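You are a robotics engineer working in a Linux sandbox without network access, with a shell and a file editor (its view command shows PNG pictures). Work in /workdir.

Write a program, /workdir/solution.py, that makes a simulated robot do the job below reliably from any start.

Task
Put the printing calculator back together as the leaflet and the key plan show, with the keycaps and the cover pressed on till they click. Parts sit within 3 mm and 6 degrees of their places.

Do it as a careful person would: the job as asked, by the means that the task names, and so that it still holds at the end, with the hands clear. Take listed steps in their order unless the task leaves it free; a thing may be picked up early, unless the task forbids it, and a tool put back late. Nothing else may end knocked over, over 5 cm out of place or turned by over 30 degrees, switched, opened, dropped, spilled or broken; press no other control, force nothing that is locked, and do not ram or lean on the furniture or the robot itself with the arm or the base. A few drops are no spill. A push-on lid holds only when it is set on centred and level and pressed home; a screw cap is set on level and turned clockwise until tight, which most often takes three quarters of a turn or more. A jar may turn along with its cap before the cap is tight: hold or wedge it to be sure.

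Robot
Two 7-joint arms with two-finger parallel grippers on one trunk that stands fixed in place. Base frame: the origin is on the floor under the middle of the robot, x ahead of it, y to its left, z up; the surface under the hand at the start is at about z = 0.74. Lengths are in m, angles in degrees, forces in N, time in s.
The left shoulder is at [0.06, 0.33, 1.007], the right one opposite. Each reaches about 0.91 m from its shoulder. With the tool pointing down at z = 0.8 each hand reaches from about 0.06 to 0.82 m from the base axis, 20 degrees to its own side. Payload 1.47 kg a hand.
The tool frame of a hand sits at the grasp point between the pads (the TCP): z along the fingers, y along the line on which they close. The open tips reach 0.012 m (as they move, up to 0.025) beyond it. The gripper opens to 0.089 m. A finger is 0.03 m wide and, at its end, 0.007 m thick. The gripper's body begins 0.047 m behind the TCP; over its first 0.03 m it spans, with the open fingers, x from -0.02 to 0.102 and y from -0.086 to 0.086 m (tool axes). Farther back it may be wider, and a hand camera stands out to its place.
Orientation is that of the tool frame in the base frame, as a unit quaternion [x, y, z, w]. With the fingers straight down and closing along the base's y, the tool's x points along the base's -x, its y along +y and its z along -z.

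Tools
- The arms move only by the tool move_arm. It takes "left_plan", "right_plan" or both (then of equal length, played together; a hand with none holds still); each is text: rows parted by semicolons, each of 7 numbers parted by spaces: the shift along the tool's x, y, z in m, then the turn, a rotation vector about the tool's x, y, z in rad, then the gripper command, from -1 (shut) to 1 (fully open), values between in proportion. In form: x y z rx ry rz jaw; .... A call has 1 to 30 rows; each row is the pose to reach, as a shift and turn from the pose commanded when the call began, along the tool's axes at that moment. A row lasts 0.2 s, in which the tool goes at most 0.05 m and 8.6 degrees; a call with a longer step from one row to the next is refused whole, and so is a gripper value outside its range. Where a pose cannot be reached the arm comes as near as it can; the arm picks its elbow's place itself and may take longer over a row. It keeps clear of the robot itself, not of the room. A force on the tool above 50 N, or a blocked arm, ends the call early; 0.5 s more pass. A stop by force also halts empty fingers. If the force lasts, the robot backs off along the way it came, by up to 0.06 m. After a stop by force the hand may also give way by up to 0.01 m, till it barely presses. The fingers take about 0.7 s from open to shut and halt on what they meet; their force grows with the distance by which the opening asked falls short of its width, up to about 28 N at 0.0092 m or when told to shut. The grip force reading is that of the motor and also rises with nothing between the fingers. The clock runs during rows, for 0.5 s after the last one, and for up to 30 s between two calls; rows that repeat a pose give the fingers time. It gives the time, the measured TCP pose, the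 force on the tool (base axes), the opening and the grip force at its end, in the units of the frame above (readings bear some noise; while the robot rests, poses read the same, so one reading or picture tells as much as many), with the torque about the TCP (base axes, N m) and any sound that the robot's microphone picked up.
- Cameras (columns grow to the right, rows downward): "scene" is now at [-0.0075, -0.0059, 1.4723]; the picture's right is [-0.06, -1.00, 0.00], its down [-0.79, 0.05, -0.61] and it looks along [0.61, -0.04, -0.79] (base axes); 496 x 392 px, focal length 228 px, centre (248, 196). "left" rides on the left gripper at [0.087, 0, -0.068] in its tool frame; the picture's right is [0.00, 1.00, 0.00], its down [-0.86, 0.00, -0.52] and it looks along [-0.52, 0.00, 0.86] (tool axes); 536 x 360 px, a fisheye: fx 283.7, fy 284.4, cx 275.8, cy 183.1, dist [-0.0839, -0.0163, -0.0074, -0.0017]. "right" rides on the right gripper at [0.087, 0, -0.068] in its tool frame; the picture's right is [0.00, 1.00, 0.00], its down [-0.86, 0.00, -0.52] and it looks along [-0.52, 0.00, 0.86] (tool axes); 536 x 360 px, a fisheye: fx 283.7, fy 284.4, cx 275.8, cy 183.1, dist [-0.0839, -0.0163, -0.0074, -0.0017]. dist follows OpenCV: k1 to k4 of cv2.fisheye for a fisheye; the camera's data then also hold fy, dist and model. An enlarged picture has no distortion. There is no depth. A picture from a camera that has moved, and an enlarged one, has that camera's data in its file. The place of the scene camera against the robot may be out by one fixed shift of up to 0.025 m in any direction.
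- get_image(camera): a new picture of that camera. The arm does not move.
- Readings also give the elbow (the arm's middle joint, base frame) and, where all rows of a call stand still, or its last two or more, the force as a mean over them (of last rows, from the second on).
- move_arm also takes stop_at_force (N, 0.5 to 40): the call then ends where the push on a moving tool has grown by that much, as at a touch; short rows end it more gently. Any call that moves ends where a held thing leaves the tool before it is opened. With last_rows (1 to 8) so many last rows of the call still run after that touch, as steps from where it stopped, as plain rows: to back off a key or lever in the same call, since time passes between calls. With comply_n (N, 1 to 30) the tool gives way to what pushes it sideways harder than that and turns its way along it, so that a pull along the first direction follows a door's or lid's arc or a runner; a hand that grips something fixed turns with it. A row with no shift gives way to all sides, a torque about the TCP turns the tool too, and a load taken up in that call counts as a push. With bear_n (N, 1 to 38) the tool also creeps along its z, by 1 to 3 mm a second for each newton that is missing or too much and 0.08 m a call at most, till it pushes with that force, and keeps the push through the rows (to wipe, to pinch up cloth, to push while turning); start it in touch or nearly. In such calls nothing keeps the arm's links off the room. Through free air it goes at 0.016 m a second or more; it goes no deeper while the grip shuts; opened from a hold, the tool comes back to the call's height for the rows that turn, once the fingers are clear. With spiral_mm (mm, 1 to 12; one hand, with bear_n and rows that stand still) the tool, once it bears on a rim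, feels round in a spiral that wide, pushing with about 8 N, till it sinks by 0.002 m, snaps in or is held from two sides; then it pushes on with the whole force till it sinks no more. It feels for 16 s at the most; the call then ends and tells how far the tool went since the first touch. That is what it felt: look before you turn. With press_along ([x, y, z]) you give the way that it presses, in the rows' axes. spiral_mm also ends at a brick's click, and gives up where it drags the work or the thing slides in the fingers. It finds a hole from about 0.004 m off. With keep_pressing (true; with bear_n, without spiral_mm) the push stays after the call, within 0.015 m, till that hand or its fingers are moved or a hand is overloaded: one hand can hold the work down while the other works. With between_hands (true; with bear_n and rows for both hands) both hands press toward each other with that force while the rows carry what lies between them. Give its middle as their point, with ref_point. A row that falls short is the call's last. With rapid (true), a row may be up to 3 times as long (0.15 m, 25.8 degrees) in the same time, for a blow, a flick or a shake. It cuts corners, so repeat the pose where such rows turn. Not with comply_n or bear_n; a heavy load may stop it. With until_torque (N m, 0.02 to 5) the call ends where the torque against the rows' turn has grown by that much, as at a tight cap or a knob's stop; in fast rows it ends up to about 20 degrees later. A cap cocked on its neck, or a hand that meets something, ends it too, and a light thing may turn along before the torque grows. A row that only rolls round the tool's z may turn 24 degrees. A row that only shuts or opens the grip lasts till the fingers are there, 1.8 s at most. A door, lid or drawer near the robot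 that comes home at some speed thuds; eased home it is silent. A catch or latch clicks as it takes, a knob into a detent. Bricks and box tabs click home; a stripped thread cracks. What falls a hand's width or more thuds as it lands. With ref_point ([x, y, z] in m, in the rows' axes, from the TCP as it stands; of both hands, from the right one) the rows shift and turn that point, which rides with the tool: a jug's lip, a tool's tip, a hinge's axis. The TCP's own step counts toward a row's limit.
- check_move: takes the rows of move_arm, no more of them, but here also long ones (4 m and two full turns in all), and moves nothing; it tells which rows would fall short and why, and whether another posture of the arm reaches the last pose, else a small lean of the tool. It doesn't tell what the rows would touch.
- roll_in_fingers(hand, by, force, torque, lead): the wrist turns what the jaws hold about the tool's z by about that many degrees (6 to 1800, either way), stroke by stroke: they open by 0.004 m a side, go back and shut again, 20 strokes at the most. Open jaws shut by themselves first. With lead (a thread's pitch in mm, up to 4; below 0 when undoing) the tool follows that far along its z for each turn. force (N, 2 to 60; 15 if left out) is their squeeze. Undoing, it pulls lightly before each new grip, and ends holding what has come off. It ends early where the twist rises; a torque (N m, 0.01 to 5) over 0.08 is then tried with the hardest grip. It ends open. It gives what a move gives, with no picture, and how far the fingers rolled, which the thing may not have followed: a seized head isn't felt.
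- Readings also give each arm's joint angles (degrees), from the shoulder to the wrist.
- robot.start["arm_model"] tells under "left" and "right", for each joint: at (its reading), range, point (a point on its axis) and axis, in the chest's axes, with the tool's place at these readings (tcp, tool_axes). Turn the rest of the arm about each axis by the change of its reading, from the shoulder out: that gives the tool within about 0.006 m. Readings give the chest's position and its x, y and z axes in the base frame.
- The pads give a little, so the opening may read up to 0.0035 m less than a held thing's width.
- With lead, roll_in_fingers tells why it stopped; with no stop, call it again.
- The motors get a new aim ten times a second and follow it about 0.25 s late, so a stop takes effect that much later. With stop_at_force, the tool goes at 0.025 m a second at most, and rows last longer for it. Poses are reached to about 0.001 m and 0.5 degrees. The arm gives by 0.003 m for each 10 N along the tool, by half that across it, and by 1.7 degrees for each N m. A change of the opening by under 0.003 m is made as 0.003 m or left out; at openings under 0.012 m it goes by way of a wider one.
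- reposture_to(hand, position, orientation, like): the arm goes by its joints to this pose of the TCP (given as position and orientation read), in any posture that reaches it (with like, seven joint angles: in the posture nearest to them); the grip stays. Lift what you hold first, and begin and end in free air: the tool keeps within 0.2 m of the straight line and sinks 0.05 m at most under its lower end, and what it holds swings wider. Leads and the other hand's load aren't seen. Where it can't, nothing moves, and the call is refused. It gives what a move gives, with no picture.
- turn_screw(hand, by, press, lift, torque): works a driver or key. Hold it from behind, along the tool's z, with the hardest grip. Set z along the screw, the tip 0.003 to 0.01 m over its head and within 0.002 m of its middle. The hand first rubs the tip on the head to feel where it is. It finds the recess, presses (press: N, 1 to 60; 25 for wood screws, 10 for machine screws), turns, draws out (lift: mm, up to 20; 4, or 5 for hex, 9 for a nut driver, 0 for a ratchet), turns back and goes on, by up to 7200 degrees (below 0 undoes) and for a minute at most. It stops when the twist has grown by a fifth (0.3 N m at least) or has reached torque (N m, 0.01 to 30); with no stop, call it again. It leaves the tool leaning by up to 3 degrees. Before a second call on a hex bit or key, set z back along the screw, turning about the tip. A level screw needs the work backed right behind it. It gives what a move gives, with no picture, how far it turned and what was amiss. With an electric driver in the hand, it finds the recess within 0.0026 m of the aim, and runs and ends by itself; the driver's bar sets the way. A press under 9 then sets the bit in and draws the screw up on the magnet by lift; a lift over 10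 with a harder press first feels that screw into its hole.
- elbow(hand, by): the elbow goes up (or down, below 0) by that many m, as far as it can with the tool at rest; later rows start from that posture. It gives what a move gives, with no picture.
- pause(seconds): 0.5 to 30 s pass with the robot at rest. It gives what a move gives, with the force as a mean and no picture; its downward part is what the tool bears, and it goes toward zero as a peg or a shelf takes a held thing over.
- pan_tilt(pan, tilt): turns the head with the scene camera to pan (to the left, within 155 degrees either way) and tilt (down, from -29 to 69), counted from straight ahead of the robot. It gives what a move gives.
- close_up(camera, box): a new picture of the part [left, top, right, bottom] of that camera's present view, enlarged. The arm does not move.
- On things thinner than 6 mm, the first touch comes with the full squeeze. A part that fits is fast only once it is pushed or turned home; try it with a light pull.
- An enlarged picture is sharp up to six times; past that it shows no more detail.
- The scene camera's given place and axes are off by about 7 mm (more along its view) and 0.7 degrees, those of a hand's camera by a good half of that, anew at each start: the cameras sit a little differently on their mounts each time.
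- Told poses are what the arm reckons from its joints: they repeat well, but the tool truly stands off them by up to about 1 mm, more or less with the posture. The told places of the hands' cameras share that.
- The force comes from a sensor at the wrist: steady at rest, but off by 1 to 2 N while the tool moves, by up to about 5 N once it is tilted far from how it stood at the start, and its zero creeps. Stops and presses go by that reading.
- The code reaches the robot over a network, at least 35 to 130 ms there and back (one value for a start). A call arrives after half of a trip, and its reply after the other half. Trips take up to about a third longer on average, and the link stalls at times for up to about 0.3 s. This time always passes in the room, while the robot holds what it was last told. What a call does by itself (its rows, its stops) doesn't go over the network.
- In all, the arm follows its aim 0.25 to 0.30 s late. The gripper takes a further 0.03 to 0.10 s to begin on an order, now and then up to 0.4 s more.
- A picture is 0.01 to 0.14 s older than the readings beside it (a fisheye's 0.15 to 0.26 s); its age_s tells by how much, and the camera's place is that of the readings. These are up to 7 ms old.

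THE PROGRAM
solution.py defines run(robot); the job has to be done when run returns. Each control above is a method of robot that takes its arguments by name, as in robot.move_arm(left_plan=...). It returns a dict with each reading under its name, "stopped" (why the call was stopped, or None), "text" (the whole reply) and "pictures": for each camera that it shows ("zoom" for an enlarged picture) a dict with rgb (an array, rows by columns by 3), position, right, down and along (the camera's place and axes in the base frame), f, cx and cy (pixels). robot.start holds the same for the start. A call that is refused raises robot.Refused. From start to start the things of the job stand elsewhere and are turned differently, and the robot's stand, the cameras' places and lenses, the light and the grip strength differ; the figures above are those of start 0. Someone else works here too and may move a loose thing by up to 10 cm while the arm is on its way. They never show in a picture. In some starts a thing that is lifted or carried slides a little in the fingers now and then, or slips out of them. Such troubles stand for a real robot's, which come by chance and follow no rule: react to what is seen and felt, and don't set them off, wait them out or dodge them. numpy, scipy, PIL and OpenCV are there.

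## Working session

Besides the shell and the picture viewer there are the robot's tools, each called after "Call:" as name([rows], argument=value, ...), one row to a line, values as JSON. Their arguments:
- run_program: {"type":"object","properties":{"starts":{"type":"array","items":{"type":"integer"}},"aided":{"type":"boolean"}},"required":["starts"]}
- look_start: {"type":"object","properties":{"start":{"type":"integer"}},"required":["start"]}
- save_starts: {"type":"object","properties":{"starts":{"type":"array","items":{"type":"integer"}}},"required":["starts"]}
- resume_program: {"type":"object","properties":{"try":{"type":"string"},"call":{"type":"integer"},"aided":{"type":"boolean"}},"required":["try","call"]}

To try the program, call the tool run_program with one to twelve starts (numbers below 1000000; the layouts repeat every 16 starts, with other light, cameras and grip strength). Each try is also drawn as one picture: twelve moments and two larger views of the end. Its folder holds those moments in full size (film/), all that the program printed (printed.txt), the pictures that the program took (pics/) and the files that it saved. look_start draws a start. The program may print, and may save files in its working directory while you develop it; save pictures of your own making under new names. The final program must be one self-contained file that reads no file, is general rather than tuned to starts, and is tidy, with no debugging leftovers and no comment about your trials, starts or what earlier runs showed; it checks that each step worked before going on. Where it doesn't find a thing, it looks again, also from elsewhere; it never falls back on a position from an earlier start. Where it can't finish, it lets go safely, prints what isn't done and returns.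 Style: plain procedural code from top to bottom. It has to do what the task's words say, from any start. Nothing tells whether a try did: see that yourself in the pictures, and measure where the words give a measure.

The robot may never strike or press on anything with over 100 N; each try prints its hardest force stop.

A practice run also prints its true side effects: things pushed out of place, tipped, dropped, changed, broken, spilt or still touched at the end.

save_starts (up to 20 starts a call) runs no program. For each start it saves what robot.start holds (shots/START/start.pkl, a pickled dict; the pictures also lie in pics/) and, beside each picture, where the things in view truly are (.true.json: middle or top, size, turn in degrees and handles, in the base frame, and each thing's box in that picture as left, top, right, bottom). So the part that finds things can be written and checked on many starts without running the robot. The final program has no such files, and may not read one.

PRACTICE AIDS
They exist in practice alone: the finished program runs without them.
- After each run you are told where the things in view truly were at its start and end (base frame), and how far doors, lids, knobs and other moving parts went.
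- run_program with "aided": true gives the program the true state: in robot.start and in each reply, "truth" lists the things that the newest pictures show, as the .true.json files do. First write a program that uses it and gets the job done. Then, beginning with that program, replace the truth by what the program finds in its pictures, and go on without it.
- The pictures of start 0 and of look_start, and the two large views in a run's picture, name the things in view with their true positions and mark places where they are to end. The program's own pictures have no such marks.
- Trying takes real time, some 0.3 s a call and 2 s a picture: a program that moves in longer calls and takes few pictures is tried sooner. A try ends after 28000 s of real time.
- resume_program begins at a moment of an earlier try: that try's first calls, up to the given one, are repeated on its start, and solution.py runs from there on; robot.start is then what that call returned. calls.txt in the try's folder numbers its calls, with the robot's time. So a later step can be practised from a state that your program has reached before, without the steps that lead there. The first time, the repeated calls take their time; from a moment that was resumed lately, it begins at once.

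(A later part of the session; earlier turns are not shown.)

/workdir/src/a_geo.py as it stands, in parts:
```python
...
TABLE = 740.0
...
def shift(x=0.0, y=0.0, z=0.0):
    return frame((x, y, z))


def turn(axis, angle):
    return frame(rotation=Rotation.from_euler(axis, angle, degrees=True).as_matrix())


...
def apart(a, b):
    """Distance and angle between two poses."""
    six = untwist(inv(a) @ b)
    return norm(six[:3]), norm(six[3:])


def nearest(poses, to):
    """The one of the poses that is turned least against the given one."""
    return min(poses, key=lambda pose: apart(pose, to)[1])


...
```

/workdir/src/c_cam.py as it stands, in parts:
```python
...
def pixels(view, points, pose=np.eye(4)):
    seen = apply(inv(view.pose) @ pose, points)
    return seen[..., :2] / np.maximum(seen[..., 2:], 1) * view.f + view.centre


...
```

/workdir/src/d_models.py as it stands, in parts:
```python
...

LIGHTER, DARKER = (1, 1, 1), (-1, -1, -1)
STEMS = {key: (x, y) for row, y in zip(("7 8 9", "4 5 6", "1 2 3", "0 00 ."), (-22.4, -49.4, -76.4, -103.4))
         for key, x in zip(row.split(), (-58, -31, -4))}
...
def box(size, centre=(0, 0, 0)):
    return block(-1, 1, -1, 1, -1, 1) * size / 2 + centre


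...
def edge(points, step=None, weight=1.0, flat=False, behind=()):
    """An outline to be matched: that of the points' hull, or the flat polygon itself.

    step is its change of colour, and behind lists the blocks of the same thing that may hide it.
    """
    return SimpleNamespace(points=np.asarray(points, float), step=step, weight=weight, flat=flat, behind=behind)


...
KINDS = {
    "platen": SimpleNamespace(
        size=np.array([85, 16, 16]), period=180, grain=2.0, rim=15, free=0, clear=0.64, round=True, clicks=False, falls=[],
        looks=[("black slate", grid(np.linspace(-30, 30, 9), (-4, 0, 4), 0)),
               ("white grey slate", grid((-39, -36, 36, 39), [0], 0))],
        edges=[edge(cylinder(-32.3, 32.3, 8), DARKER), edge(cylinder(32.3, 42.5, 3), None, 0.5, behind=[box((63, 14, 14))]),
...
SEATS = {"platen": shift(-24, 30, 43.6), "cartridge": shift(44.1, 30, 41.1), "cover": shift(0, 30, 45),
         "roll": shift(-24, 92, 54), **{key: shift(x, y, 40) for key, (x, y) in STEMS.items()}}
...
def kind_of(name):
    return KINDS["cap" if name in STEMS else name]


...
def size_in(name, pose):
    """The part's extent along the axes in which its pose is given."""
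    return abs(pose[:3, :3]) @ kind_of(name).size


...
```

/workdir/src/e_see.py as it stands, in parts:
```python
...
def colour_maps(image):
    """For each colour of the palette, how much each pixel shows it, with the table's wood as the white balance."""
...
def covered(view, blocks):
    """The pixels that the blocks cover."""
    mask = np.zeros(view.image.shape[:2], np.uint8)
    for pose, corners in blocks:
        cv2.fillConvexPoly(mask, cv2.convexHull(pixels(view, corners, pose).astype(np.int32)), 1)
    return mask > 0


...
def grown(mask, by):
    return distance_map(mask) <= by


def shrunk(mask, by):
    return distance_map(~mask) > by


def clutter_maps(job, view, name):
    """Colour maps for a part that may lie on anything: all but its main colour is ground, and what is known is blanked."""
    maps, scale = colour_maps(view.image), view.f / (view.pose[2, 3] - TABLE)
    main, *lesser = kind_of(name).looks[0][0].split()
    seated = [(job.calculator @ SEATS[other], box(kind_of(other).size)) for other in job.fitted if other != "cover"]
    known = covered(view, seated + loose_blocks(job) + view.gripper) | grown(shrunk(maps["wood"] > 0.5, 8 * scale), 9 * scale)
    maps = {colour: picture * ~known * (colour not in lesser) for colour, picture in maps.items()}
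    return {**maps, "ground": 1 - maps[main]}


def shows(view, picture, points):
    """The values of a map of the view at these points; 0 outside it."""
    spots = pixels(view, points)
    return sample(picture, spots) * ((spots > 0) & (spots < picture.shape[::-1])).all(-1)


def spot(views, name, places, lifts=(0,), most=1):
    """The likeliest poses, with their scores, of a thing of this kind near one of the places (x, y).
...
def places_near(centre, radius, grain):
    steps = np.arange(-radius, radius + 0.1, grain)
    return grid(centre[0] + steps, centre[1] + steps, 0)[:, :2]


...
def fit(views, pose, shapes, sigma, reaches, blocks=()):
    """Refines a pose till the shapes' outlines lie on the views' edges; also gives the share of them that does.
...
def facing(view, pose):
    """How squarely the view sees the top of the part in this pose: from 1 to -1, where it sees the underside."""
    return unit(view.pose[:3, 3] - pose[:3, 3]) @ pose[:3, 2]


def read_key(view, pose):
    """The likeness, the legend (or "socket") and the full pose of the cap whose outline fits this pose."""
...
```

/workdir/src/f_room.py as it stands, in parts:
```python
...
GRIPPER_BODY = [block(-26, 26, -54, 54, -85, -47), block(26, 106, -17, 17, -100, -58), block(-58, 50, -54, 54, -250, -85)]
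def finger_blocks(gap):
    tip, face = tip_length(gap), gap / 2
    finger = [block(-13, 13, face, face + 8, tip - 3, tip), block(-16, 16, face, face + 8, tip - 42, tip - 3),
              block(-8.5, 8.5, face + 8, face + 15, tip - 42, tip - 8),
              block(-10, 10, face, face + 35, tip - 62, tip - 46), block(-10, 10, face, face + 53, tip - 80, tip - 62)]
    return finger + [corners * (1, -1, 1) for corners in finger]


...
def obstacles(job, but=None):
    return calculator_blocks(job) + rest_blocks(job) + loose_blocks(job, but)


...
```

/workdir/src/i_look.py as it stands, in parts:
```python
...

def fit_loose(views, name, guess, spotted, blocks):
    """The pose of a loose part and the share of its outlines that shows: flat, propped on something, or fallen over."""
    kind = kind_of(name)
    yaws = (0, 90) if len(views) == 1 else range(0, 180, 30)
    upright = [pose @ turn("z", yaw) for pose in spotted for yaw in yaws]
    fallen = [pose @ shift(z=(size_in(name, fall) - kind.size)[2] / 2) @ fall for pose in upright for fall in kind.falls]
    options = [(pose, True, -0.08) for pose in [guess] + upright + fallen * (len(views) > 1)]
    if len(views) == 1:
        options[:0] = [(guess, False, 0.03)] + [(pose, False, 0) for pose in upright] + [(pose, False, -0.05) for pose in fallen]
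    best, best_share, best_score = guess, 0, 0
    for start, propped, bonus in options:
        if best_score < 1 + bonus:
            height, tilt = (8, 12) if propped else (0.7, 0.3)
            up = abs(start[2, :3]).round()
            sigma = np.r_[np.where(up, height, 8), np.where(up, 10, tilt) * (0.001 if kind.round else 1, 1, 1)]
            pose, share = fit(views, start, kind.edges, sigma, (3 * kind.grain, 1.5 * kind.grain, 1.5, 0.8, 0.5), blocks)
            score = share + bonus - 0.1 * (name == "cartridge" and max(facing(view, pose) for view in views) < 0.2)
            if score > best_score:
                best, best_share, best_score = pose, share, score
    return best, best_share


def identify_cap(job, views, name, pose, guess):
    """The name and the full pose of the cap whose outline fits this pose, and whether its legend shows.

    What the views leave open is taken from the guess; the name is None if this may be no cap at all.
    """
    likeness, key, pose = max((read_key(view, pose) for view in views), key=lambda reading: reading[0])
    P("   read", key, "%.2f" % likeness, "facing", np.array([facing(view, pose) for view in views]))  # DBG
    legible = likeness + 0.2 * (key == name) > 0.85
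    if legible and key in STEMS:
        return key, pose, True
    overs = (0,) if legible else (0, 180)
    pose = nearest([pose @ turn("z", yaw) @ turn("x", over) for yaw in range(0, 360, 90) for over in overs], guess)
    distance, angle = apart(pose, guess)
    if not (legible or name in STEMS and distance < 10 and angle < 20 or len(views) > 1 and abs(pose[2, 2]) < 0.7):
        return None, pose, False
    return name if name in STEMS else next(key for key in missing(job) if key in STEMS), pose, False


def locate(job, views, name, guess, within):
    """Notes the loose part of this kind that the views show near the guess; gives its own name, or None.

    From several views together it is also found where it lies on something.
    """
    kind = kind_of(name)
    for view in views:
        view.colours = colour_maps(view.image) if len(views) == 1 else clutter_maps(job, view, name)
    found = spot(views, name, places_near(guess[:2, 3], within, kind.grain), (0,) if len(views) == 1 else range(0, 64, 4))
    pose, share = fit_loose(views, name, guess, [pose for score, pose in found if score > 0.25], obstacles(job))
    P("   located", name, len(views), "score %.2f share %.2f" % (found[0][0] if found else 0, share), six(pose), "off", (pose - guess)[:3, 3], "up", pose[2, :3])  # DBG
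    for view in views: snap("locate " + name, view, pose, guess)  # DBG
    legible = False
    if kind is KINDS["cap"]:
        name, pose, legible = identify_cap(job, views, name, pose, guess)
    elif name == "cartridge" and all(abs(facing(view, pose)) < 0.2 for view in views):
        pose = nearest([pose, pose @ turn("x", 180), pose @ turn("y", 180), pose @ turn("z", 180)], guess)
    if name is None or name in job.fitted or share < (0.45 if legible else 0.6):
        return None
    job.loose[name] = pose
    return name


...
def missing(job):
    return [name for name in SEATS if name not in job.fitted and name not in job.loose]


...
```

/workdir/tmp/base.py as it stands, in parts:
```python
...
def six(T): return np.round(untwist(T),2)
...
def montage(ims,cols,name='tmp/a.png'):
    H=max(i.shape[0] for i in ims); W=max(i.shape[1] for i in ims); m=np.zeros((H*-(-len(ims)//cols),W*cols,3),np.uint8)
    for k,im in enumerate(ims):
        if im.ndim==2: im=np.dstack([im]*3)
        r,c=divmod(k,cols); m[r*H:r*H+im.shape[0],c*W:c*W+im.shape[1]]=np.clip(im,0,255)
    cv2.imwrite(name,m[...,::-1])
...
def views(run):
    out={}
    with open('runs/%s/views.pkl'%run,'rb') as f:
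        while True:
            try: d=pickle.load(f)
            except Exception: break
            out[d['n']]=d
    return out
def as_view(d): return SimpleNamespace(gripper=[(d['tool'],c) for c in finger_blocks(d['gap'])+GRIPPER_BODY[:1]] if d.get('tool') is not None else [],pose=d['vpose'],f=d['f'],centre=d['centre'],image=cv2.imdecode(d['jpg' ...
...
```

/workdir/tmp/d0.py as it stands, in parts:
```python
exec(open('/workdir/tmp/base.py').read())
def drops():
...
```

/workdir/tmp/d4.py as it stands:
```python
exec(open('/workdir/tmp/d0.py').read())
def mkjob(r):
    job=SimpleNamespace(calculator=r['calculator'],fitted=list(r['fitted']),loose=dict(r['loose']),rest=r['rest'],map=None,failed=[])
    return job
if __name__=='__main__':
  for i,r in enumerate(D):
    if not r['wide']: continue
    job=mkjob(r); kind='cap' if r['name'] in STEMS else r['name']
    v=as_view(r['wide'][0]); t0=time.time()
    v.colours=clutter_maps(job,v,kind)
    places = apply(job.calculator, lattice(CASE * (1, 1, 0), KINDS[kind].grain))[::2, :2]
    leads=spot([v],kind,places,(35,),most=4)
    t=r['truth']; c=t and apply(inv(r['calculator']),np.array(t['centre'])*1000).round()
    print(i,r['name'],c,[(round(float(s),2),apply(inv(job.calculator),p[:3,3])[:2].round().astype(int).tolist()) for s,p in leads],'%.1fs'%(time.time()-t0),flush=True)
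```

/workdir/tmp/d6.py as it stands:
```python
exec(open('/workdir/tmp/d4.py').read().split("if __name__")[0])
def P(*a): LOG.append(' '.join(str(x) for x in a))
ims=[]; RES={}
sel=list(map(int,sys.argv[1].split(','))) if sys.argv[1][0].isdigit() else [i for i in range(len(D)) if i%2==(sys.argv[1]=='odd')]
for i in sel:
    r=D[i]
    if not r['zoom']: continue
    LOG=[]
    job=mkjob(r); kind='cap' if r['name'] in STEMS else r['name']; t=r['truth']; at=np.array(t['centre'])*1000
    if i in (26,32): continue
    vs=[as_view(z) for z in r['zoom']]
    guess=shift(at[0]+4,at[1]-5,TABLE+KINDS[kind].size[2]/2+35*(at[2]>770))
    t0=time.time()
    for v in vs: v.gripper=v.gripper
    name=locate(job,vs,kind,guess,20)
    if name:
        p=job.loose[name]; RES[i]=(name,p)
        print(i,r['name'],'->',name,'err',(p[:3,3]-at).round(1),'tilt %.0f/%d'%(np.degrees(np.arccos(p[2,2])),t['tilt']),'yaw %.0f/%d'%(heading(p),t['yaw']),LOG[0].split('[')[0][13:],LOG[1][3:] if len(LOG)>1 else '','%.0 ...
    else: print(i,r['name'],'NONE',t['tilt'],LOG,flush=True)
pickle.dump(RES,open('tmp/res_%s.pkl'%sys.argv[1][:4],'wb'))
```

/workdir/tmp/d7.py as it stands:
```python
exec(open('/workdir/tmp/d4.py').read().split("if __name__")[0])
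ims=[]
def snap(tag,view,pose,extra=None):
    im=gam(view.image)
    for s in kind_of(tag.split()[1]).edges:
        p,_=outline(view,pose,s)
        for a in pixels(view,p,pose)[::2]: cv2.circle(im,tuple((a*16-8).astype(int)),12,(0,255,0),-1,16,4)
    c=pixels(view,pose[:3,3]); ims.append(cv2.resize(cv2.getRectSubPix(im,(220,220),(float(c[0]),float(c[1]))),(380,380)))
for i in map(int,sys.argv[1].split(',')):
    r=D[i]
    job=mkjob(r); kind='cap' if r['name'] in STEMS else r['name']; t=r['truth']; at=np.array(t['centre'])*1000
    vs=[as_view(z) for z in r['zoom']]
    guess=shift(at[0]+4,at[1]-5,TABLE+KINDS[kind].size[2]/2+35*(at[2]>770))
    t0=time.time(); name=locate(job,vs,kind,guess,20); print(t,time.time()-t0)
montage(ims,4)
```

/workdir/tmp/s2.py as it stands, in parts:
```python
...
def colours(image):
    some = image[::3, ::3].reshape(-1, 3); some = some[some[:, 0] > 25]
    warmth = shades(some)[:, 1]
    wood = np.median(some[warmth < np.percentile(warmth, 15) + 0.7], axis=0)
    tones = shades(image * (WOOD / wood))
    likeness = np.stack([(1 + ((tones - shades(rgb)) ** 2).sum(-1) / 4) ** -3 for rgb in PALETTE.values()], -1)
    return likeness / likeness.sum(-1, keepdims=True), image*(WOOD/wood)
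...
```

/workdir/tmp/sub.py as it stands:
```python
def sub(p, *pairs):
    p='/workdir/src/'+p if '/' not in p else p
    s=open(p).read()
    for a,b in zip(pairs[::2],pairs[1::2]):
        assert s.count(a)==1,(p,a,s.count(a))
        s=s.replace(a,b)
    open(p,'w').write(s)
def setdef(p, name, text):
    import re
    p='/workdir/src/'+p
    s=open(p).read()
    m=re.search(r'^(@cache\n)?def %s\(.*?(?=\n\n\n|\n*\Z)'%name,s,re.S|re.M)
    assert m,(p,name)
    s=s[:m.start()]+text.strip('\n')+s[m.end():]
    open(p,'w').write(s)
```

View /workdir/tmp/a.png

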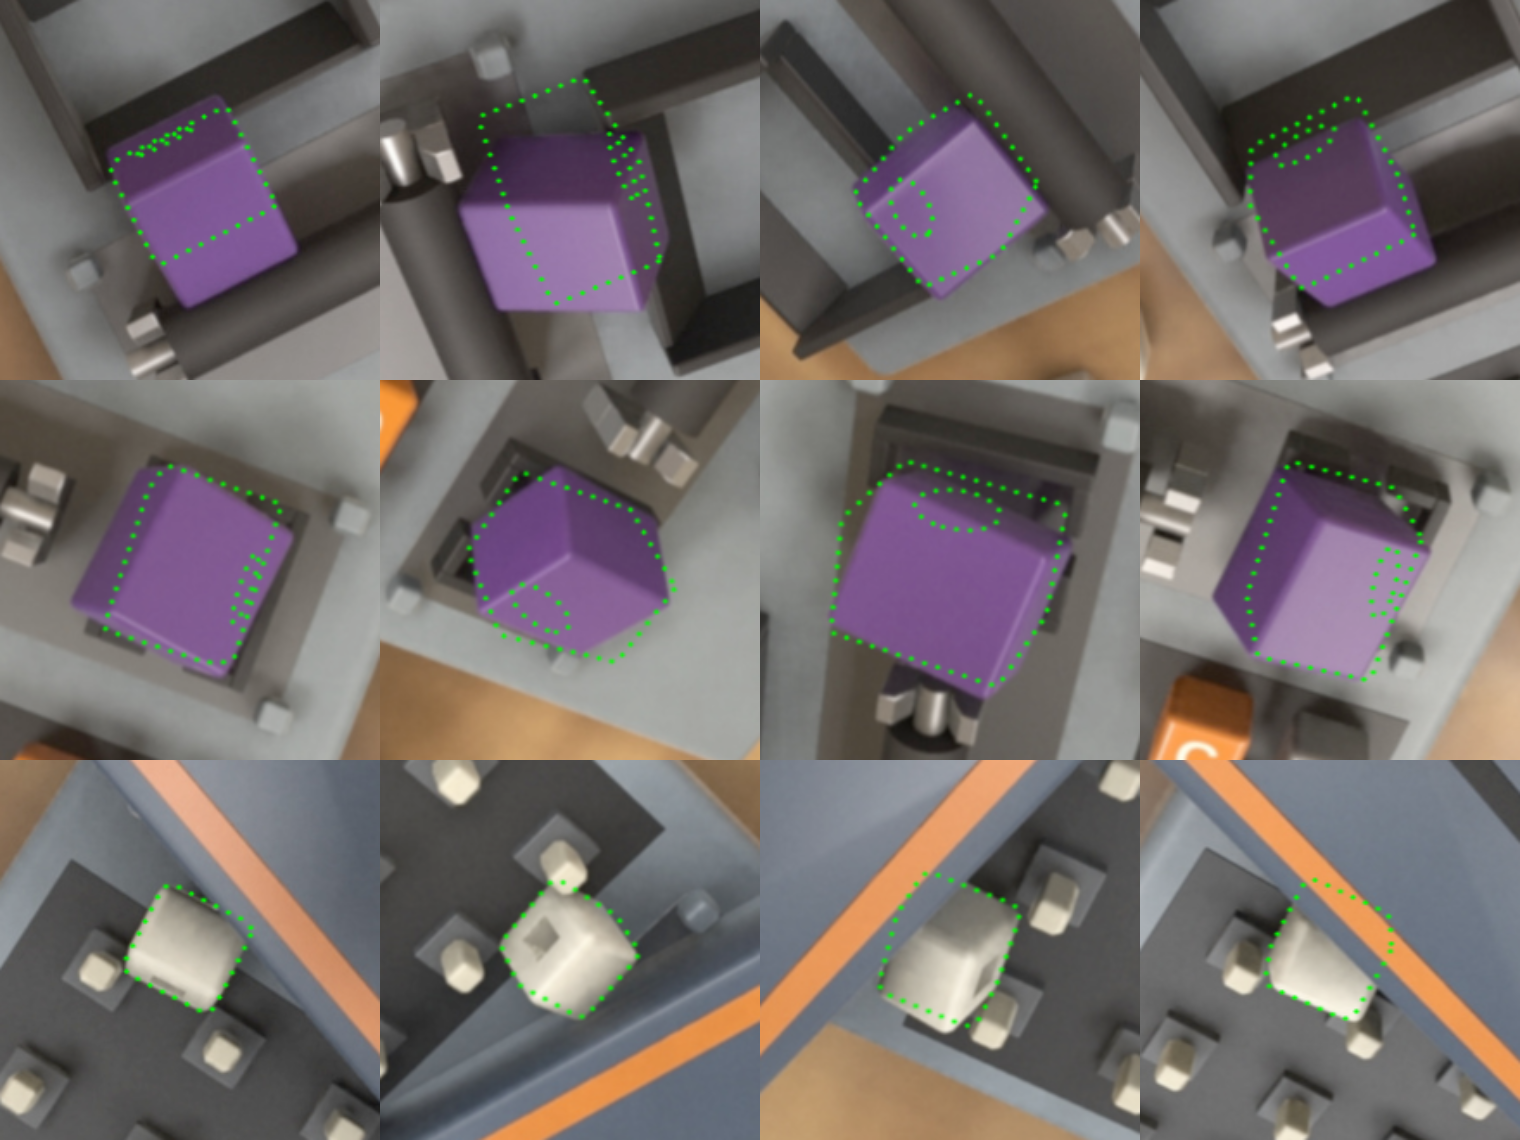

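```bash
cd /workdir && cat > tmp/e1.py <<'E'
exec(open('/workdir/tmp/sub.py').read())
setdef('i_look.py','fit_loose','''
def first_poses(views, name, guess, within):
    """Poses from which to fit a part near the guess, each with whether it may be propped on something and a bonus."""
    kind, single = kind_of(name), len(views) == 1
    for view in views:
        view.colours = colour_maps(view.image) if single else clutter_maps(job, view, name)
    found = spot(views, name, places_near(guess[:2, 3], within, kind.grain), (0,) if single else range(0, 64, 4))
    P("   spotted", found and found[0][0])  # DBG
    upright = [pose @ turn("z", yaw) for score, pose in found if score > 0.25 for yaw in range(0, 180, 90 if single else 30)]
    fallen = [pose @ shift(z=(size_in(name, fall) - kind.size)[2] / 2) @ fall for pose in upright for fall in kind.falls]
    propped = [(pose, True, -0.08) for pose in [guess] + upright]
    if single:
        return [(guess, False, 0.03), *((pose, False, 0) for pose in upright), *((pose, False, -0.05) for pose in fallen), *propped]
    shadows = [SimpleNamespace(**{**vars(view), "image": np.dstack([100 * view.colours["ground"]] * 3)}) for view in views]
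    shapes = [edge(kind.edges[0].points, DARKER)]
    return propped + [(fit(shadows, pose, shapes, (8, 8, 8, 30, 30, 30), (9, 6, 4, 2))[0], True, -0.08) for pose in upright + fallen]


def fit_loose(job, views, name, guess, within):
    """The pose of a loose part near the guess and the share of its outlines that shows."""
    kind = kind_of(name)
    reaches = (3 * kind.grain, 1.5 * kind.grain, 1.5, 0.8, 0.5)
    best, best_share, best_score = guess, 0, 0
    for start, propped, bonus in first_poses(job, views, name, guess, within):
        if best_score < 1 + bonus:
            height, tilt = (8, 12) if propped else (0.7, 0.3)
            up = abs(start[2, :3]).round()
            sigma = np.r_[np.where(up, height, 8), np.where(up, 10, tilt) * (0.001 if kind.round else 1, 1, 1)]
            pose, share = fit(views, start, kind.edges, sigma, reaches, obstacles(job))
            score = share + bonus - 0.1 * (name == "cartridge" and max(facing(view, pose) for view in views) < 0.2)
            if score > best_score:
                best, best_share, best_score = pose, share, score
    return best, best_share
''')
sub('i_look.py','def first_poses(views,','def first_poses(job, views,',
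'''    kind = kind_of(name)
    for view in views:
        view.colours = colour_maps(view.image) if len(views) == 1 else clutter_maps(job, view, name)
    found = spot(views, name, places_near(guess[:2, 3], within, kind.grain), (0,) if len(views) == 1 else range(0, 64, 4))
    pose, share = fit_loose(views, name, guess, [pose for score, pose in found if score > 0.25], obstacles(job))
    P("   located", name, len(views), "score %.2f share %.2f" % (found[0][0] if found else 0, share),''',
'''    pose, share = fit_loose(job, views, name, guess, within)
    P("   located", name, len(views), "share %.2f" % share,''',
'''    if kind is KINDS["cap"]:
        name, pose, legible''','''    if kind_of(name) is KINDS["cap"]:
        name, pose, legible''')
setdef('i_look.py','identify_cap','''
def identify_cap(job, views, name, pose, guess):
    """The name and the full pose of the cap whose outline fits this pose, and whether its legend shows.

    What the views leave open is taken from the guess. A cap that has fallen over counts as the next missing one
    till it is upright again; the name is None if this may be no cap at all.
    """
    likeness, key, pose = max((read_key(view, pose) for view in views), key=lambda reading: reading[0])
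    P("   read", key, "%.2f" % likeness, "facing", np.array([facing(view, pose) for view in views]))  # DBG
    on_side = abs(pose[2, 2]) < 0.7
    legible = likeness + 0.2 * (key == name) + 0.12 * on_side > 0.85
    if legible and key in STEMS and pose[2, 2] > 0.7:
        return key, pose, True
    if not (legible and key in STEMS):
        overs = (0,) if legible else (0, 180)
        pose = nearest([pose @ turn("z", yaw) @ turn("x", over) for yaw in range(0, 360, 90) for over in overs], guess)
    distance, angle = apart(pose, guess)
    if legible or name in STEMS and distance < 10 and angle < 20 or len(views) > 1 and on_side:
        return name if name in STEMS else next(key for key in missing(job) if key in STEMS), pose, False
    return None, pose, False
''')
E
python tmp/e1.py; sed -i 's/LOG\[0\].split(.\[.)\[0\]\[13:\],LOG\[1\]\[3:\] if len(LOG)>1/LOG[1].split("[")[0][-11:],LOG[2][3:] if len(LOG)>2/' tmp/d6.py
(timeout 560 python tmp/d6.py odd > tmp/o1.txt 2>&1 &) ; timeout 560 python tmp/d6.py even > tmp/o2.txt 2>&1; sleep 60; cat tmp/o1.txt tmp/o2.txt | sort -n
```

```text
0 8 -> 8 err [-0.3 -0.8  0.2] tilt 172/172 yaw 173/173 share 0.80  read socket 0.97 facing [-0.99 -0.73 -0.83 -0.91] 6s
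1 9 -> 8 err [ 0.1 -0.9  0.6] tilt 178/180 yaw 174/175 share 0.90  read socket 0.99 facing [-1.   -0.83 -0.8  -0.85] 6s
2 4 -> 4 err [ 0.3 -0.2  0.2] tilt 2/0 yaw -82/-82 share 0.83  read 4 0.99 facing [1.   0.82 0.81 0.83] 6s
3 5 -> 8 err [ 0.2 -0.6 -0.4] tilt 94/94 yaw -3/0 share 0.75  read 5 0.77 facing [-0.03 -0.63  0.34  0.11] 6s
4 roll -> roll err [-0.1  1.   0.7] tilt 0/168 yaw -7/-7 share 0.88   4s
5 7 -> 7 err [-0.2  0.3  0.2] tilt 90/90 yaw 137/136 share 0.97  read 7 0.94 facing [-0.04  0.39  0.19 -0.51] 6s
6 8 -> 7 err [-0.4  0.5  0.1] tilt 91/90 yaw 56/31 share 0.86  read 8 0.97 facing [ 0.03 -0.52  0.01  0.43] 6s
7 cartridge NONE 150 ['   spotted 0.7200339287519455', '   located cartridge 4 share 0.45 [657.6   25.95 783.68 -73.83  85.26  70.14] off [-3.4   4.95 -2.42] up [-0.96  0.16 -0.21]']
10 8 -> 8 err [0.1 0.9 0.5] tilt 2/0 yaw -122/-122 share 0.84  read 8 0.99 facing [1.   0.82 0.78 0.87] 6s
11 6 -> 6 err [-0.2 -0.  -0.3] tilt 88/90 yaw -134/-123 share 0.83  read 6 0.96 facing [ 0.03 -0.29  0.61 -0.17] 6s
12 1 -> 6 err [ 0.3 -0.5  0.1] tilt 89/90 yaw 55/120 share 0.96  read 1 0.86 facing [-0.02  0.59 -0.21 -0.3 ] 6s
15 cartridge -> cartridge err [ 0.1  1.1 -0.7] tilt 154/155 yaw 77/-103 share 0.88   11s
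16 cover -> cover err [-0.2  0.6  0.7] tilt 19/19 yaw -102/-102 share 0.92   8s
17 7 -> 7 err [ 0.3  1.5 -0.3] tilt 77/104 yaw -31/150 share 0.94  read 1 0.44 facing [-0.2  -0.24 -0.69  0.23] 6s
19 8 -> 8 err [-0.2  0.4 -0. ] tilt 89/90 yaw -92/-92 share 0.88  read 00 0.85 facing [ 0.11 -0.07 -0.48  0.53] 7s
20 9 -> 8 err [-0.1  1.3 -0. ] tilt 76/76 yaw -76/-79 share 1.00  read 8 0.90 facing [ 0.25 -0.06  0.78  0.  ] 6s
21 4 -> 8 err [0.3 0.9 0.7] tilt 178/180 yaw -156/24 share 0.84  read socket 0.98 facing [-0.99 -0.78 -0.8  -0.81] 7s
23 cartridge -> cartridge err [ 1.  -0.5  0.2] tilt 88/89 yaw -100/80 share 0.80   10s
25 7 -> 7 err [ 0.5 -0.4  0.1] tilt 78/106 yaw 8/-179 share 0.73  read socket 0.73 facing [-0.15 -0.65 -0.21  0.29] 6s
30 cartridge -> cartridge err [ 0.3 -0.3  0.5] tilt 92/90 yaw 5/131 share 0.79   11s
31 cover -> cover err [0.2 0.5 0.6] tilt 17/17 yaw 57/57 share 0.96   7s
33 cover -> cover err [-2.  -1.2 -0.2] tilt 11/10 yaw -91/-91 share 0.94   8s
34 7 -> 7 err [ 0.1 -0.2 -0. ] tilt 91/90 yaw 107/-107 share 0.83  read 7 0.95 facing [-0.02  0.56 -0.46 -0.12] 7s
35 8 -> 7 err [-1.6 -0.9 -0.3] tilt 87/90 yaw -96/124 share 0.76  read 8 0.95 facing [ 0.04 -0.09  0.62 -0.3 ] 6s
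36 7 -> 7 err [ 0.2 -1.3 -0.2] tilt 2/0 yaw 69/69 share 0.77  read 7 0.99 facing [1.   0.82 0.76 0.85] 6s
37 8 -> 7 err [ 0.2 -1.  -0.2] tilt 87/90 yaw -96/-125 share 0.66  read 8 0.94 facing [ 0.08 -0.37  0.62 -0.06] 6s
38 9 -> 7 err [ 0.3 -1.1  0.5] tilt 177/180 yaw 4/94 share 0.78  read socket 0.99 facing [-1.   -0.82 -0.76 -0.86] 6s
39 4 -> 7 err [ 0.8 -0.9  0.6] tilt 90/90 yaw 11/11 share 0.79  read 4 0.97 facing [ 0.02 -0.45  0.57 -0.03] 6s
40 4 -> 4 err [-1.  -0.5  0.4] tilt 179/180 yaw -167/-77 share 0.94  read socket 0.98 facing [-1.   -0.8  -0.8  -0.94] 6s
41 5 -> 4 err [-1.1 -0.8 -0.3] tilt 89/90 yaw -100/-100 share 0.79  read 5 0.75 facing [-0.06  0.21  0.4  -0.52] 6s
42 6 -> 4 err [-0.9 -0.1 -0.1] tilt 90/90 yaw -138/-138 share 0.87  read 6 0.78 facing [ 0.08 -0.5  -0.02  0.5 ] 6s
43 1 -> 4 err [-0.3  0.2 -0.1] tilt 89/90 yaw 145/146 share 0.89  read 1 0.84 facing [ 0.02  0.39 -0.59  0.18] 6s
```

```bash
cd /workdir && cat >> tmp/d7.py <<'E'
ims+= [cv2.resize(cv2.getRectSubPix((255*v.colours['ground']).astype(np.uint8),(220,220),tuple(map(float,pixels(v,at)))),(380,380)) for v in vs]
montage(ims,4)
E
timeout 200 python tmp/d7.py 7
```

```text
   spotted 0.7200339287519455
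   located cartridge 4 share 0.45 [657.6   25.95 783.68 -73.83  85.26  70.14] off [-3.4   4.95 -2.42] up [-0.96  0.16 -0.21]
{'name': 'ink cartridge', 'centre': [0.657, 0.026, 0.788], 'size': [0.026, 0.03, 0.022], 'yaw': -90.0, 'tilt': 150, 'foot_top_z': [0.771, 0.805]} 10.920843601226807
```

View /workdir/tmp/a.png

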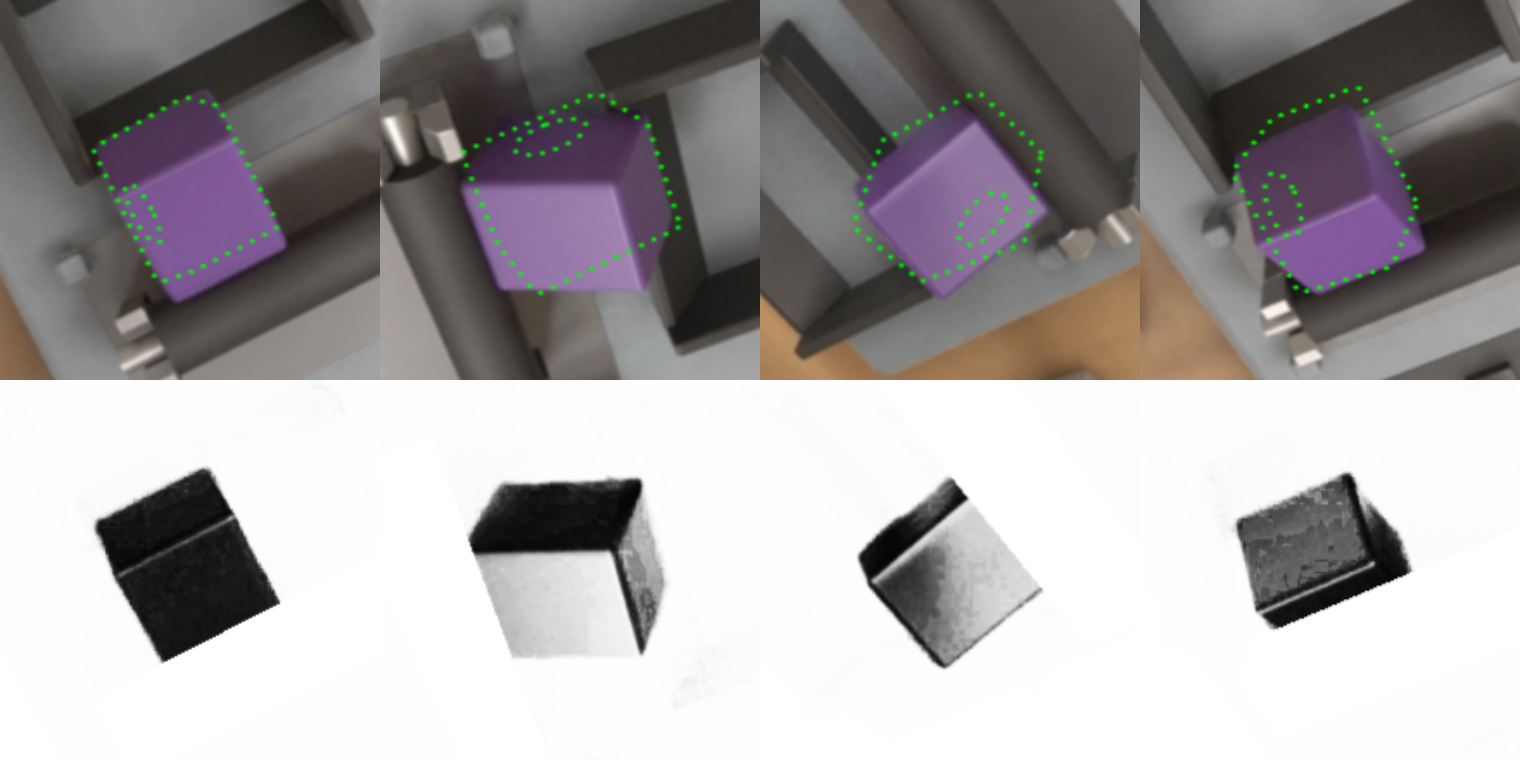

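```bash
cd /workdir && cat > tmp/c1.py <<'E'
exec(open('/workdir/tmp/base.py').read())
K=KINDS['cartridge']; A=K.edges; B=[edge(A[0].points,(1,-2,1)),A[1]]
for run in sorted(glob.glob('runs/016_*')):
    for n,d in views(run[5:]).items():
        if d['tag'].endswith('cartridge') and not d['tag'].startswith('unsp'):
            v=as_view(d); bl=[]
            if d['tag'].startswith('held'): v.gripper=[(d['extra'],c) for c in finger_blocks(28)+GRIPPER_BODY[:1]]
            st=d['pose']@shift(1,-1,0)@turn('z',2)
            sig=(8,8,0.7,0.3,0.3,10) if d['tag'].startswith('loc') else (2,2,2,3,3,3)
            r=[fit([v],st,E,sig,(4.5,2.2,1.5,0.8,0.5)) for E in (A,B)]
            print(run[9:],d['tag'],'%.2f %.2f'%(r[0][1],r[1][1]),six(inv(r[0][0])@r[1][0]))
E
timeout 300 python tmp/c1.py
```

```text
start28 locate cartridge 0.95 0.98 [ 0.04 -0.01  0.18  0.   -0.01 -0.13]
start28 locate cartridge 1.00 0.98 [-0.1   0.03  0.16  0.    0.01 -0.35]
start28 held cartridge 0.91 0.75 [-0.25 -0.18  0.28 -0.41 -0.05 -0.36]
start28 held cartridge 0.92 0.74 [ 0.02 -0.17  0.02 -0.46 -0.1  -0.23]
start28 seated cartridge 0.78 0.76 [ 0.61  0.03 -0.58  0.24 -0.53  0.31]
start29 locate cartridge 1.00 0.98 [-0.    0.06 -0.1   0.   -0.   -0.07]
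start29 locate cartridge 0.89 0.99 [ 0.03  0.09 -0.15  0.02 -0.04  0.16]
start29 held cartridge 0.88 0.80 [0.53 0.02 0.6  0.05 0.15 0.28]
start29 held cartridge 0.89 0.75 [ 0.52 -0.02  0.74 -0.02  0.66  0.45]
start29 seated cartridge 0.83 0.77 [-0.28  0.03 -0.2   0.02  0.39  0.05]
start30 locate cartridge 1.00 1.00 [-0.04  0.02  0.02  0.    0.    0.02]
start30 locate cartridge 0.91 0.91 [-0.12 -0.01  0.2   0.    0.   -0.13]
start30 held cartridge 0.89 0.72 [ 0.58 -0.03  0.57 -0.27 -0.06  0.24]
start30 held cartridge 0.89 0.72 [0.02 0.05 0.11 0.27 0.27 0.13]
start30 seated cartridge 0.74 0.72 [ 0.72 -0.15 -0.64 -0.37 -0.52 -0.18]
start31 locate cartridge 0.99 0.97 [ 0.    0.03  0.03  0.   -0.    0.07]
start31 locate cartridge 0.86 0.94 [-0.06  0.09 -0.25  0.01 -0.05  0.18]
start31 held cartridge 0.94 0.88 [ 0.01 -0.    0.03 -0.17 -0.11 -0.35]
start31 held cartridge 0.91 0.90 [ 0.02 -0.03  0.06 -0.05 -0.24  0.09]
start31 seated cartridge 0.83 0.71 [-0.16  0.01  0.18  0.02  0.02 -0.08]
start32 locate cartridge 0.97 0.98 [ 0.01  0.02  0.08  0.   -0.    0.17]
start32 locate cartridge 0.97 0.94 [-0.08  0.13  0.2   0.03  0.01 -0.08]
start32 held cartridge 0.90 0.73 [ 0.55 -0.03  0.73  0.22  0.44  0.2 ]
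start32 held cartridge 0.88 0.72 [ 0.2  -0.    0.29  0.13  0.24  0.49]
start32 seated cartridge 0.73 0.69 [ 0.55 -0.13 -0.5  -0.2  -0.51 -0.11]
start33 locate cartridge 0.97 0.96 [-0.07  0.01 -0.05  0.    0.    0.05]
start33 locate cartridge 0.95 0.97 [ 0.14  0.01  0.12 -0.   -0.04 -0.19]
start33 held cartridge 0.90 0.77 [-0.36 -0.2   0.38 -0.37  0.07 -0.24]
start33 held cartridge 0.92 0.77 [-0.04 -0.2   0.1  -0.5  -0.13 -0.43]
start33 seated cartridge 0.78 0.74 [-0.15 -0.12 -0.53 -0.34  2.05 -0.01]
start34 locate cartridge 0.98 0.97 [-0.11 -0.   -0.12  0.   -0.   -0.03]
start34 locate cartridge 1.00 0.98 [-0.07 -0.    0.02 -0.    0.    0.  ]
start34 locate cartridge 0.99 0.99 [-0.01 -0.04  0.06 -0.01  0.    0.12]
start34 held cartridge 0.95 0.76 [ 0.09 -0.09  0.3  -0.26  0.11  0.08]
start34 held cartridge 0.89 0.76 [-0.01  0.04  0.04 -0.03  0.08 -0.33]
start34 seated cartridge 0.90 0.81 [-1.09 -0.13 -1.39 -0.3   3.81 -0.2 ]
start35 locate cartridge 0.96 0.99 [ 0.09 -0.    0.02 -0.   -0.    0.14]
start35 locate cartridge 0.95 0.97 [-0.04  0.01  0.18  0.   -0.02 -0.27]
start35 held cartridge 0.88 0.77 [-0.04 -0.08  0.02 -0.49  0.    0.42]
start35 held cartridge 0.86 0.75 [-0.04 -0.11 -0.02 -0.41 -0.05  0.26]
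start35 seated cartridge 0.79 0.71 [-0.57 -0.16 -0.58 -0.46  0.5   0.33]
start36 locate cartridge 0.93 0.99 [-0.05  0.01  0.05  0.    0.   -0.07]
start36 locate cartridge 0.97 0.92 [ 0.12  0.03  0.18  0.01 -0.02  0.03]
start36 held cartridge 0.91 0.76 [ 0.16 -0.12 -0.14 -0.34 -0.    0.15]
start36 held cartridge 0.86 0.77 [-0.38 -0.21  0.33 -0.2   0.31  0.16]
start36 held cartridge 0.83 0.78 [-0.31 -0.25  0.33 -0.02  0.23 -0.01]
start36 seated cartridge 0.81 0.71 [ 0.04 -0.06 -0.03  0.01 -0.02 -0.07]
start37 locate cartridge 0.94 0.99 [-0.05  0.02  0.09  0.    0.   -0.05]
start37 locate cartridge 0.99 0.93 [ 0.08  0.03  0.06  0.   -0.02  0.01]
start37 held cartridge 0.91 0.74 [ 0.31  0.05  0.35  0.13  0.08 -0.23]
start37 held cartridge 0.92 0.71 [-0.06  0.12 -0.05  0.25  0.05  0.09]
start37 seated cartridge 0.76 0.73 [-0.81  0.13  0.13  0.95  2.59  0.11]
start38 locate cartridge 1.00 0.99 [ 0.01  0.11 -0.14  0.   -0.    0.12]
start38 locate cartridge 0.92 0.97 [ 0.01 -0.01  0.18  0.02 -0.    0.08]
start38 held cartridge 0.86 0.70 [ 0.04 -0.16  0.6   0.11 -0.09 -0.03]
start38 held cartridge 0.77 0.71 [-0.16 -0.36  1.23  0.49  0.23  0.23]
start38 seated cartridge 0.85 0.83 [ 0.01  0.43 -0.65  0.94 -0.06 -0.1 ]
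start42 locate cartridge 0.95 1.00 [ 0.01  0.05  0.08  0.   -0.    0.04]
start42 locate cartridge 1.00 0.99 [-0.09  0.07  0.14  0.01  0.01  0.02]
start42 held cartridge 0.89 0.78 [-0.39 -0.18  0.39 -0.67  0.09 -0.25]
start42 held cartridge 0.91 0.77 [-0.07 -0.16  0.11 -0.57 -0.11 -0.25]
start42 seated cartridge 0.87 0.77 [-0.38  0.09 -0.42  0.37  0.2  -0.21]
```

```bash
cd /workdir && cat > tmp/e1.py <<'E'
exec(open('/workdir/tmp/sub.py').read())
sub('d_models.py','LIGHTER, DARKER = (1, 1, 1), (-1, -1, -1)','LIGHTER, DARKER, PURPLER = (1, 1, 1), (-1, -1, -1), (1, -2, 1)')
sub('i_look.py','''    shadows = [SimpleNamespace(**{**vars(view), "image": np.dstack([100 * view.colours["ground"]] * 3)}) for view in views]
    shapes = [edge(kind.edges[0].points, DARKER)]
    return propped + [(fit(shadows, pose, shapes, (8, 8, 8, 30, 30, 30), (9, 6, 4, 2))[0], True, -0.08) for pose in upright + fallen]
''','''    shapes = [edge(kind.edges[0].points, PURPLER)] if name == "cartridge" else kind.edges
    rough = [fit(views, pose, shapes, (8, 8, 8, 30, 30, 30), (9, 6, 4, 3))[0] for pose in upright + fallen]
    return propped + [(pose, True, -0.08) for pose in rough]
''')
setdef('e_see.py','clutter_maps','''
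def clutter_maps(job, view, name):
    """Colour maps for a part that may lie on anything: all but its main colour is ground, and its likes are blanked."""
    maps, scale = colour_maps(view.image), view.f / (view.pose[2, 3] - TABLE)
    colours = kind_of(name).looks[0][0]
    main, *lesser = colours.split()
    known = {**job.loose, **{other: job.calculator @ SEATS[other] for other in job.fitted}}
    likes = [(pose, box(kind_of(other).size)) for other, pose in known.items() if kind_of(other).looks[0][0] == colours]
    blank = covered(view, likes + view.gripper) | grown(shrunk(maps["wood"] > 0.5, 8 * scale), 9 * scale)
    maps = {colour: picture * ~blank * (colour not in lesser) for colour, picture in maps.items()}
    return {**maps, "ground": 1 - maps[main]}
''')
E
python tmp/e1.py; (timeout 560 python tmp/d6.py odd > tmp/o1.txt 2>&1 &) ; timeout 560 python tmp/d6.py even > tmp/o2.txt 2>&1; sleep 50; cat tmp/o1.txt tmp/o2.txt | sort -n
```

```text
0 8 -> 8 err [-0.3 -0.8  0.2] tilt 172/172 yaw 172/173 share 0.80  read socket 0.97 facing [-0.99 -0.73 -0.83 -0.9 ] 6s
1 9 -> 8 err [ 0.1 -0.9  0.6] tilt 178/180 yaw 174/175 share 0.89  read socket 0.99 facing [-1.   -0.83 -0.8  -0.85] 6s
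2 4 -> 4 err [ 0.3 -0.2  0.2] tilt 2/0 yaw -82/-82 share 0.83  read 4 0.99 facing [1.   0.82 0.81 0.83] 6s
3 5 -> 8 err [ 0.2 -0.6 -0.4] tilt 94/94 yaw -5/0 share 0.76  read 5 0.75 facing [-0.03 -0.62  0.35  0.11] 6s
4 roll -> roll err [-0.1  1.   0.7] tilt 0/168 yaw 173/-7 share 0.88   4s
5 7 -> 7 err [-0.2  0.2  0.1] tilt 90/90 yaw 176/136 share 0.97  read 7 0.95 facing [-0.04  0.39  0.19 -0.51] 6s
6 8 -> 7 err [-0.4  0.5  0.1] tilt 91/90 yaw 54/31 share 0.87  read 8 0.96 facing [ 0.03 -0.52  0.01  0.43] 6s
7 cartridge -> cartridge err [-0.3  0.1 -0.1] tilt 149/150 yaw 90/-90 share 0.82   11s
10 8 -> 8 err [0.1 0.9 0.5] tilt 2/0 yaw -122/-122 share 0.84  read 8 0.99 facing [1.   0.82 0.78 0.87] 6s
11 6 -> 6 err [-0.2 -0.  -0.3] tilt 88/90 yaw -132/-123 share 0.83  read 6 0.96 facing [ 0.03 -0.29  0.61 -0.17] 6s
12 1 -> 6 err [ 0.3 -0.5  0.1] tilt 89/90 yaw 55/120 share 0.96  read 1 0.86 facing [-0.02  0.59 -0.21 -0.3 ] 6s
15 cartridge -> cartridge err [ 0.1  1.1 -0.7] tilt 155/155 yaw 77/-103 share 0.88   10s
16 cover -> cover err [-0.2  0.6  0.7] tilt 19/19 yaw -102/-102 share 0.92   7s
17 7 -> 7 err [ 0.3  1.5 -0.3] tilt 77/104 yaw -31/150 share 0.94  read 1 0.44 facing [-0.2  -0.24 -0.69  0.23] 6s
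19 8 -> 8 err [-0.2  0.4 -0. ] tilt 89/90 yaw -92/-92 share 0.87  read 00 0.85 facing [ 0.1  -0.07 -0.48  0.52] 6s
20 9 -> 8 err [-0.1  1.3 -0. ] tilt 76/76 yaw -76/-79 share 1.00  read 8 0.90 facing [ 0.25 -0.06  0.78  0.  ] 6s
21 4 -> 8 err [0.3 0.9 0.7] tilt 178/180 yaw -156/24 share 0.84  read socket 0.98 facing [-0.99 -0.79 -0.8  -0.81] 7s
23 cartridge -> cartridge err [ 1.  -0.5  0.2] tilt 88/89 yaw -100/80 share 0.81   11s
25 7 -> 7 err [ 0.6 -0.4 -0.1] tilt 79/106 yaw 10/-179 share 0.74  read socket 0.73 facing [-0.14 -0.65 -0.2   0.3 ] 6s
30 cartridge -> cartridge err [ 0.3 -0.3  0.6] tilt 92/90 yaw 5/131 share 0.79   11s
31 cover -> cover err [0.2 0.5 0.6] tilt 17/17 yaw 57/57 share 0.96   7s
33 cover -> cover err [-2.  -1.2 -0.2] tilt 11/10 yaw -91/-91 share 0.95   8s
34 7 -> 7 err [ 0.1 -0.2 -0. ] tilt 91/90 yaw 101/-107 share 0.84  read 7 0.95 facing [-0.02  0.56 -0.46 -0.13] 7s
35 8 -> 7 err [-1.6 -0.9 -0.3] tilt 87/90 yaw -95/124 share 0.76  read 8 0.95 facing [ 0.04 -0.09  0.62 -0.3 ] 6s
36 7 -> 7 err [ 0.2 -1.2 -0.2] tilt 2/0 yaw 69/69 share 0.76  read 7 0.99 facing [1.   0.82 0.76 0.85] 6s
37 8 -> 7 err [ 0.3 -0.9 -0.2] tilt 87/90 yaw -106/-125 share 0.65  read 8 0.94 facing [ 0.08 -0.37  0.62 -0.06] 6s
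38 9 -> 7 err [ 0.3 -1.1  0.5] tilt 177/180 yaw 4/94 share 0.78  read socket 0.99 facing [-1.   -0.82 -0.76 -0.86] 6s
39 4 -> 7 err [ 0.8 -0.9  0.6] tilt 90/90 yaw 11/11 share 0.79  read 4 0.97 facing [ 0.02 -0.45  0.57 -0.03] 6s
40 4 -> 4 err [-1.  -0.5  0.4] tilt 179/180 yaw -168/-77 share 0.95  read socket 0.98 facing [-1.   -0.8  -0.8  -0.94] 6s
41 5 -> 4 err [-0.9 -0.6 -0.1] tilt 89/90 yaw -100/-100 share 0.80  read 5 0.78 facing [-0.06  0.21  0.39 -0.53] 6s
42 6 -> 4 err [-0.9 -0.1 -0.1] tilt 90/90 yaw -138/-138 share 0.87  read 6 0.79 facing [ 0.08 -0.5  -0.02  0.5 ] 6s
43 1 -> 4 err [-0.3  0.2 -0.1] tilt 89/90 yaw 145/146 share 0.89  read 1 0.84 facing [ 0.02  0.39 -0.59  0.18] 6s
```

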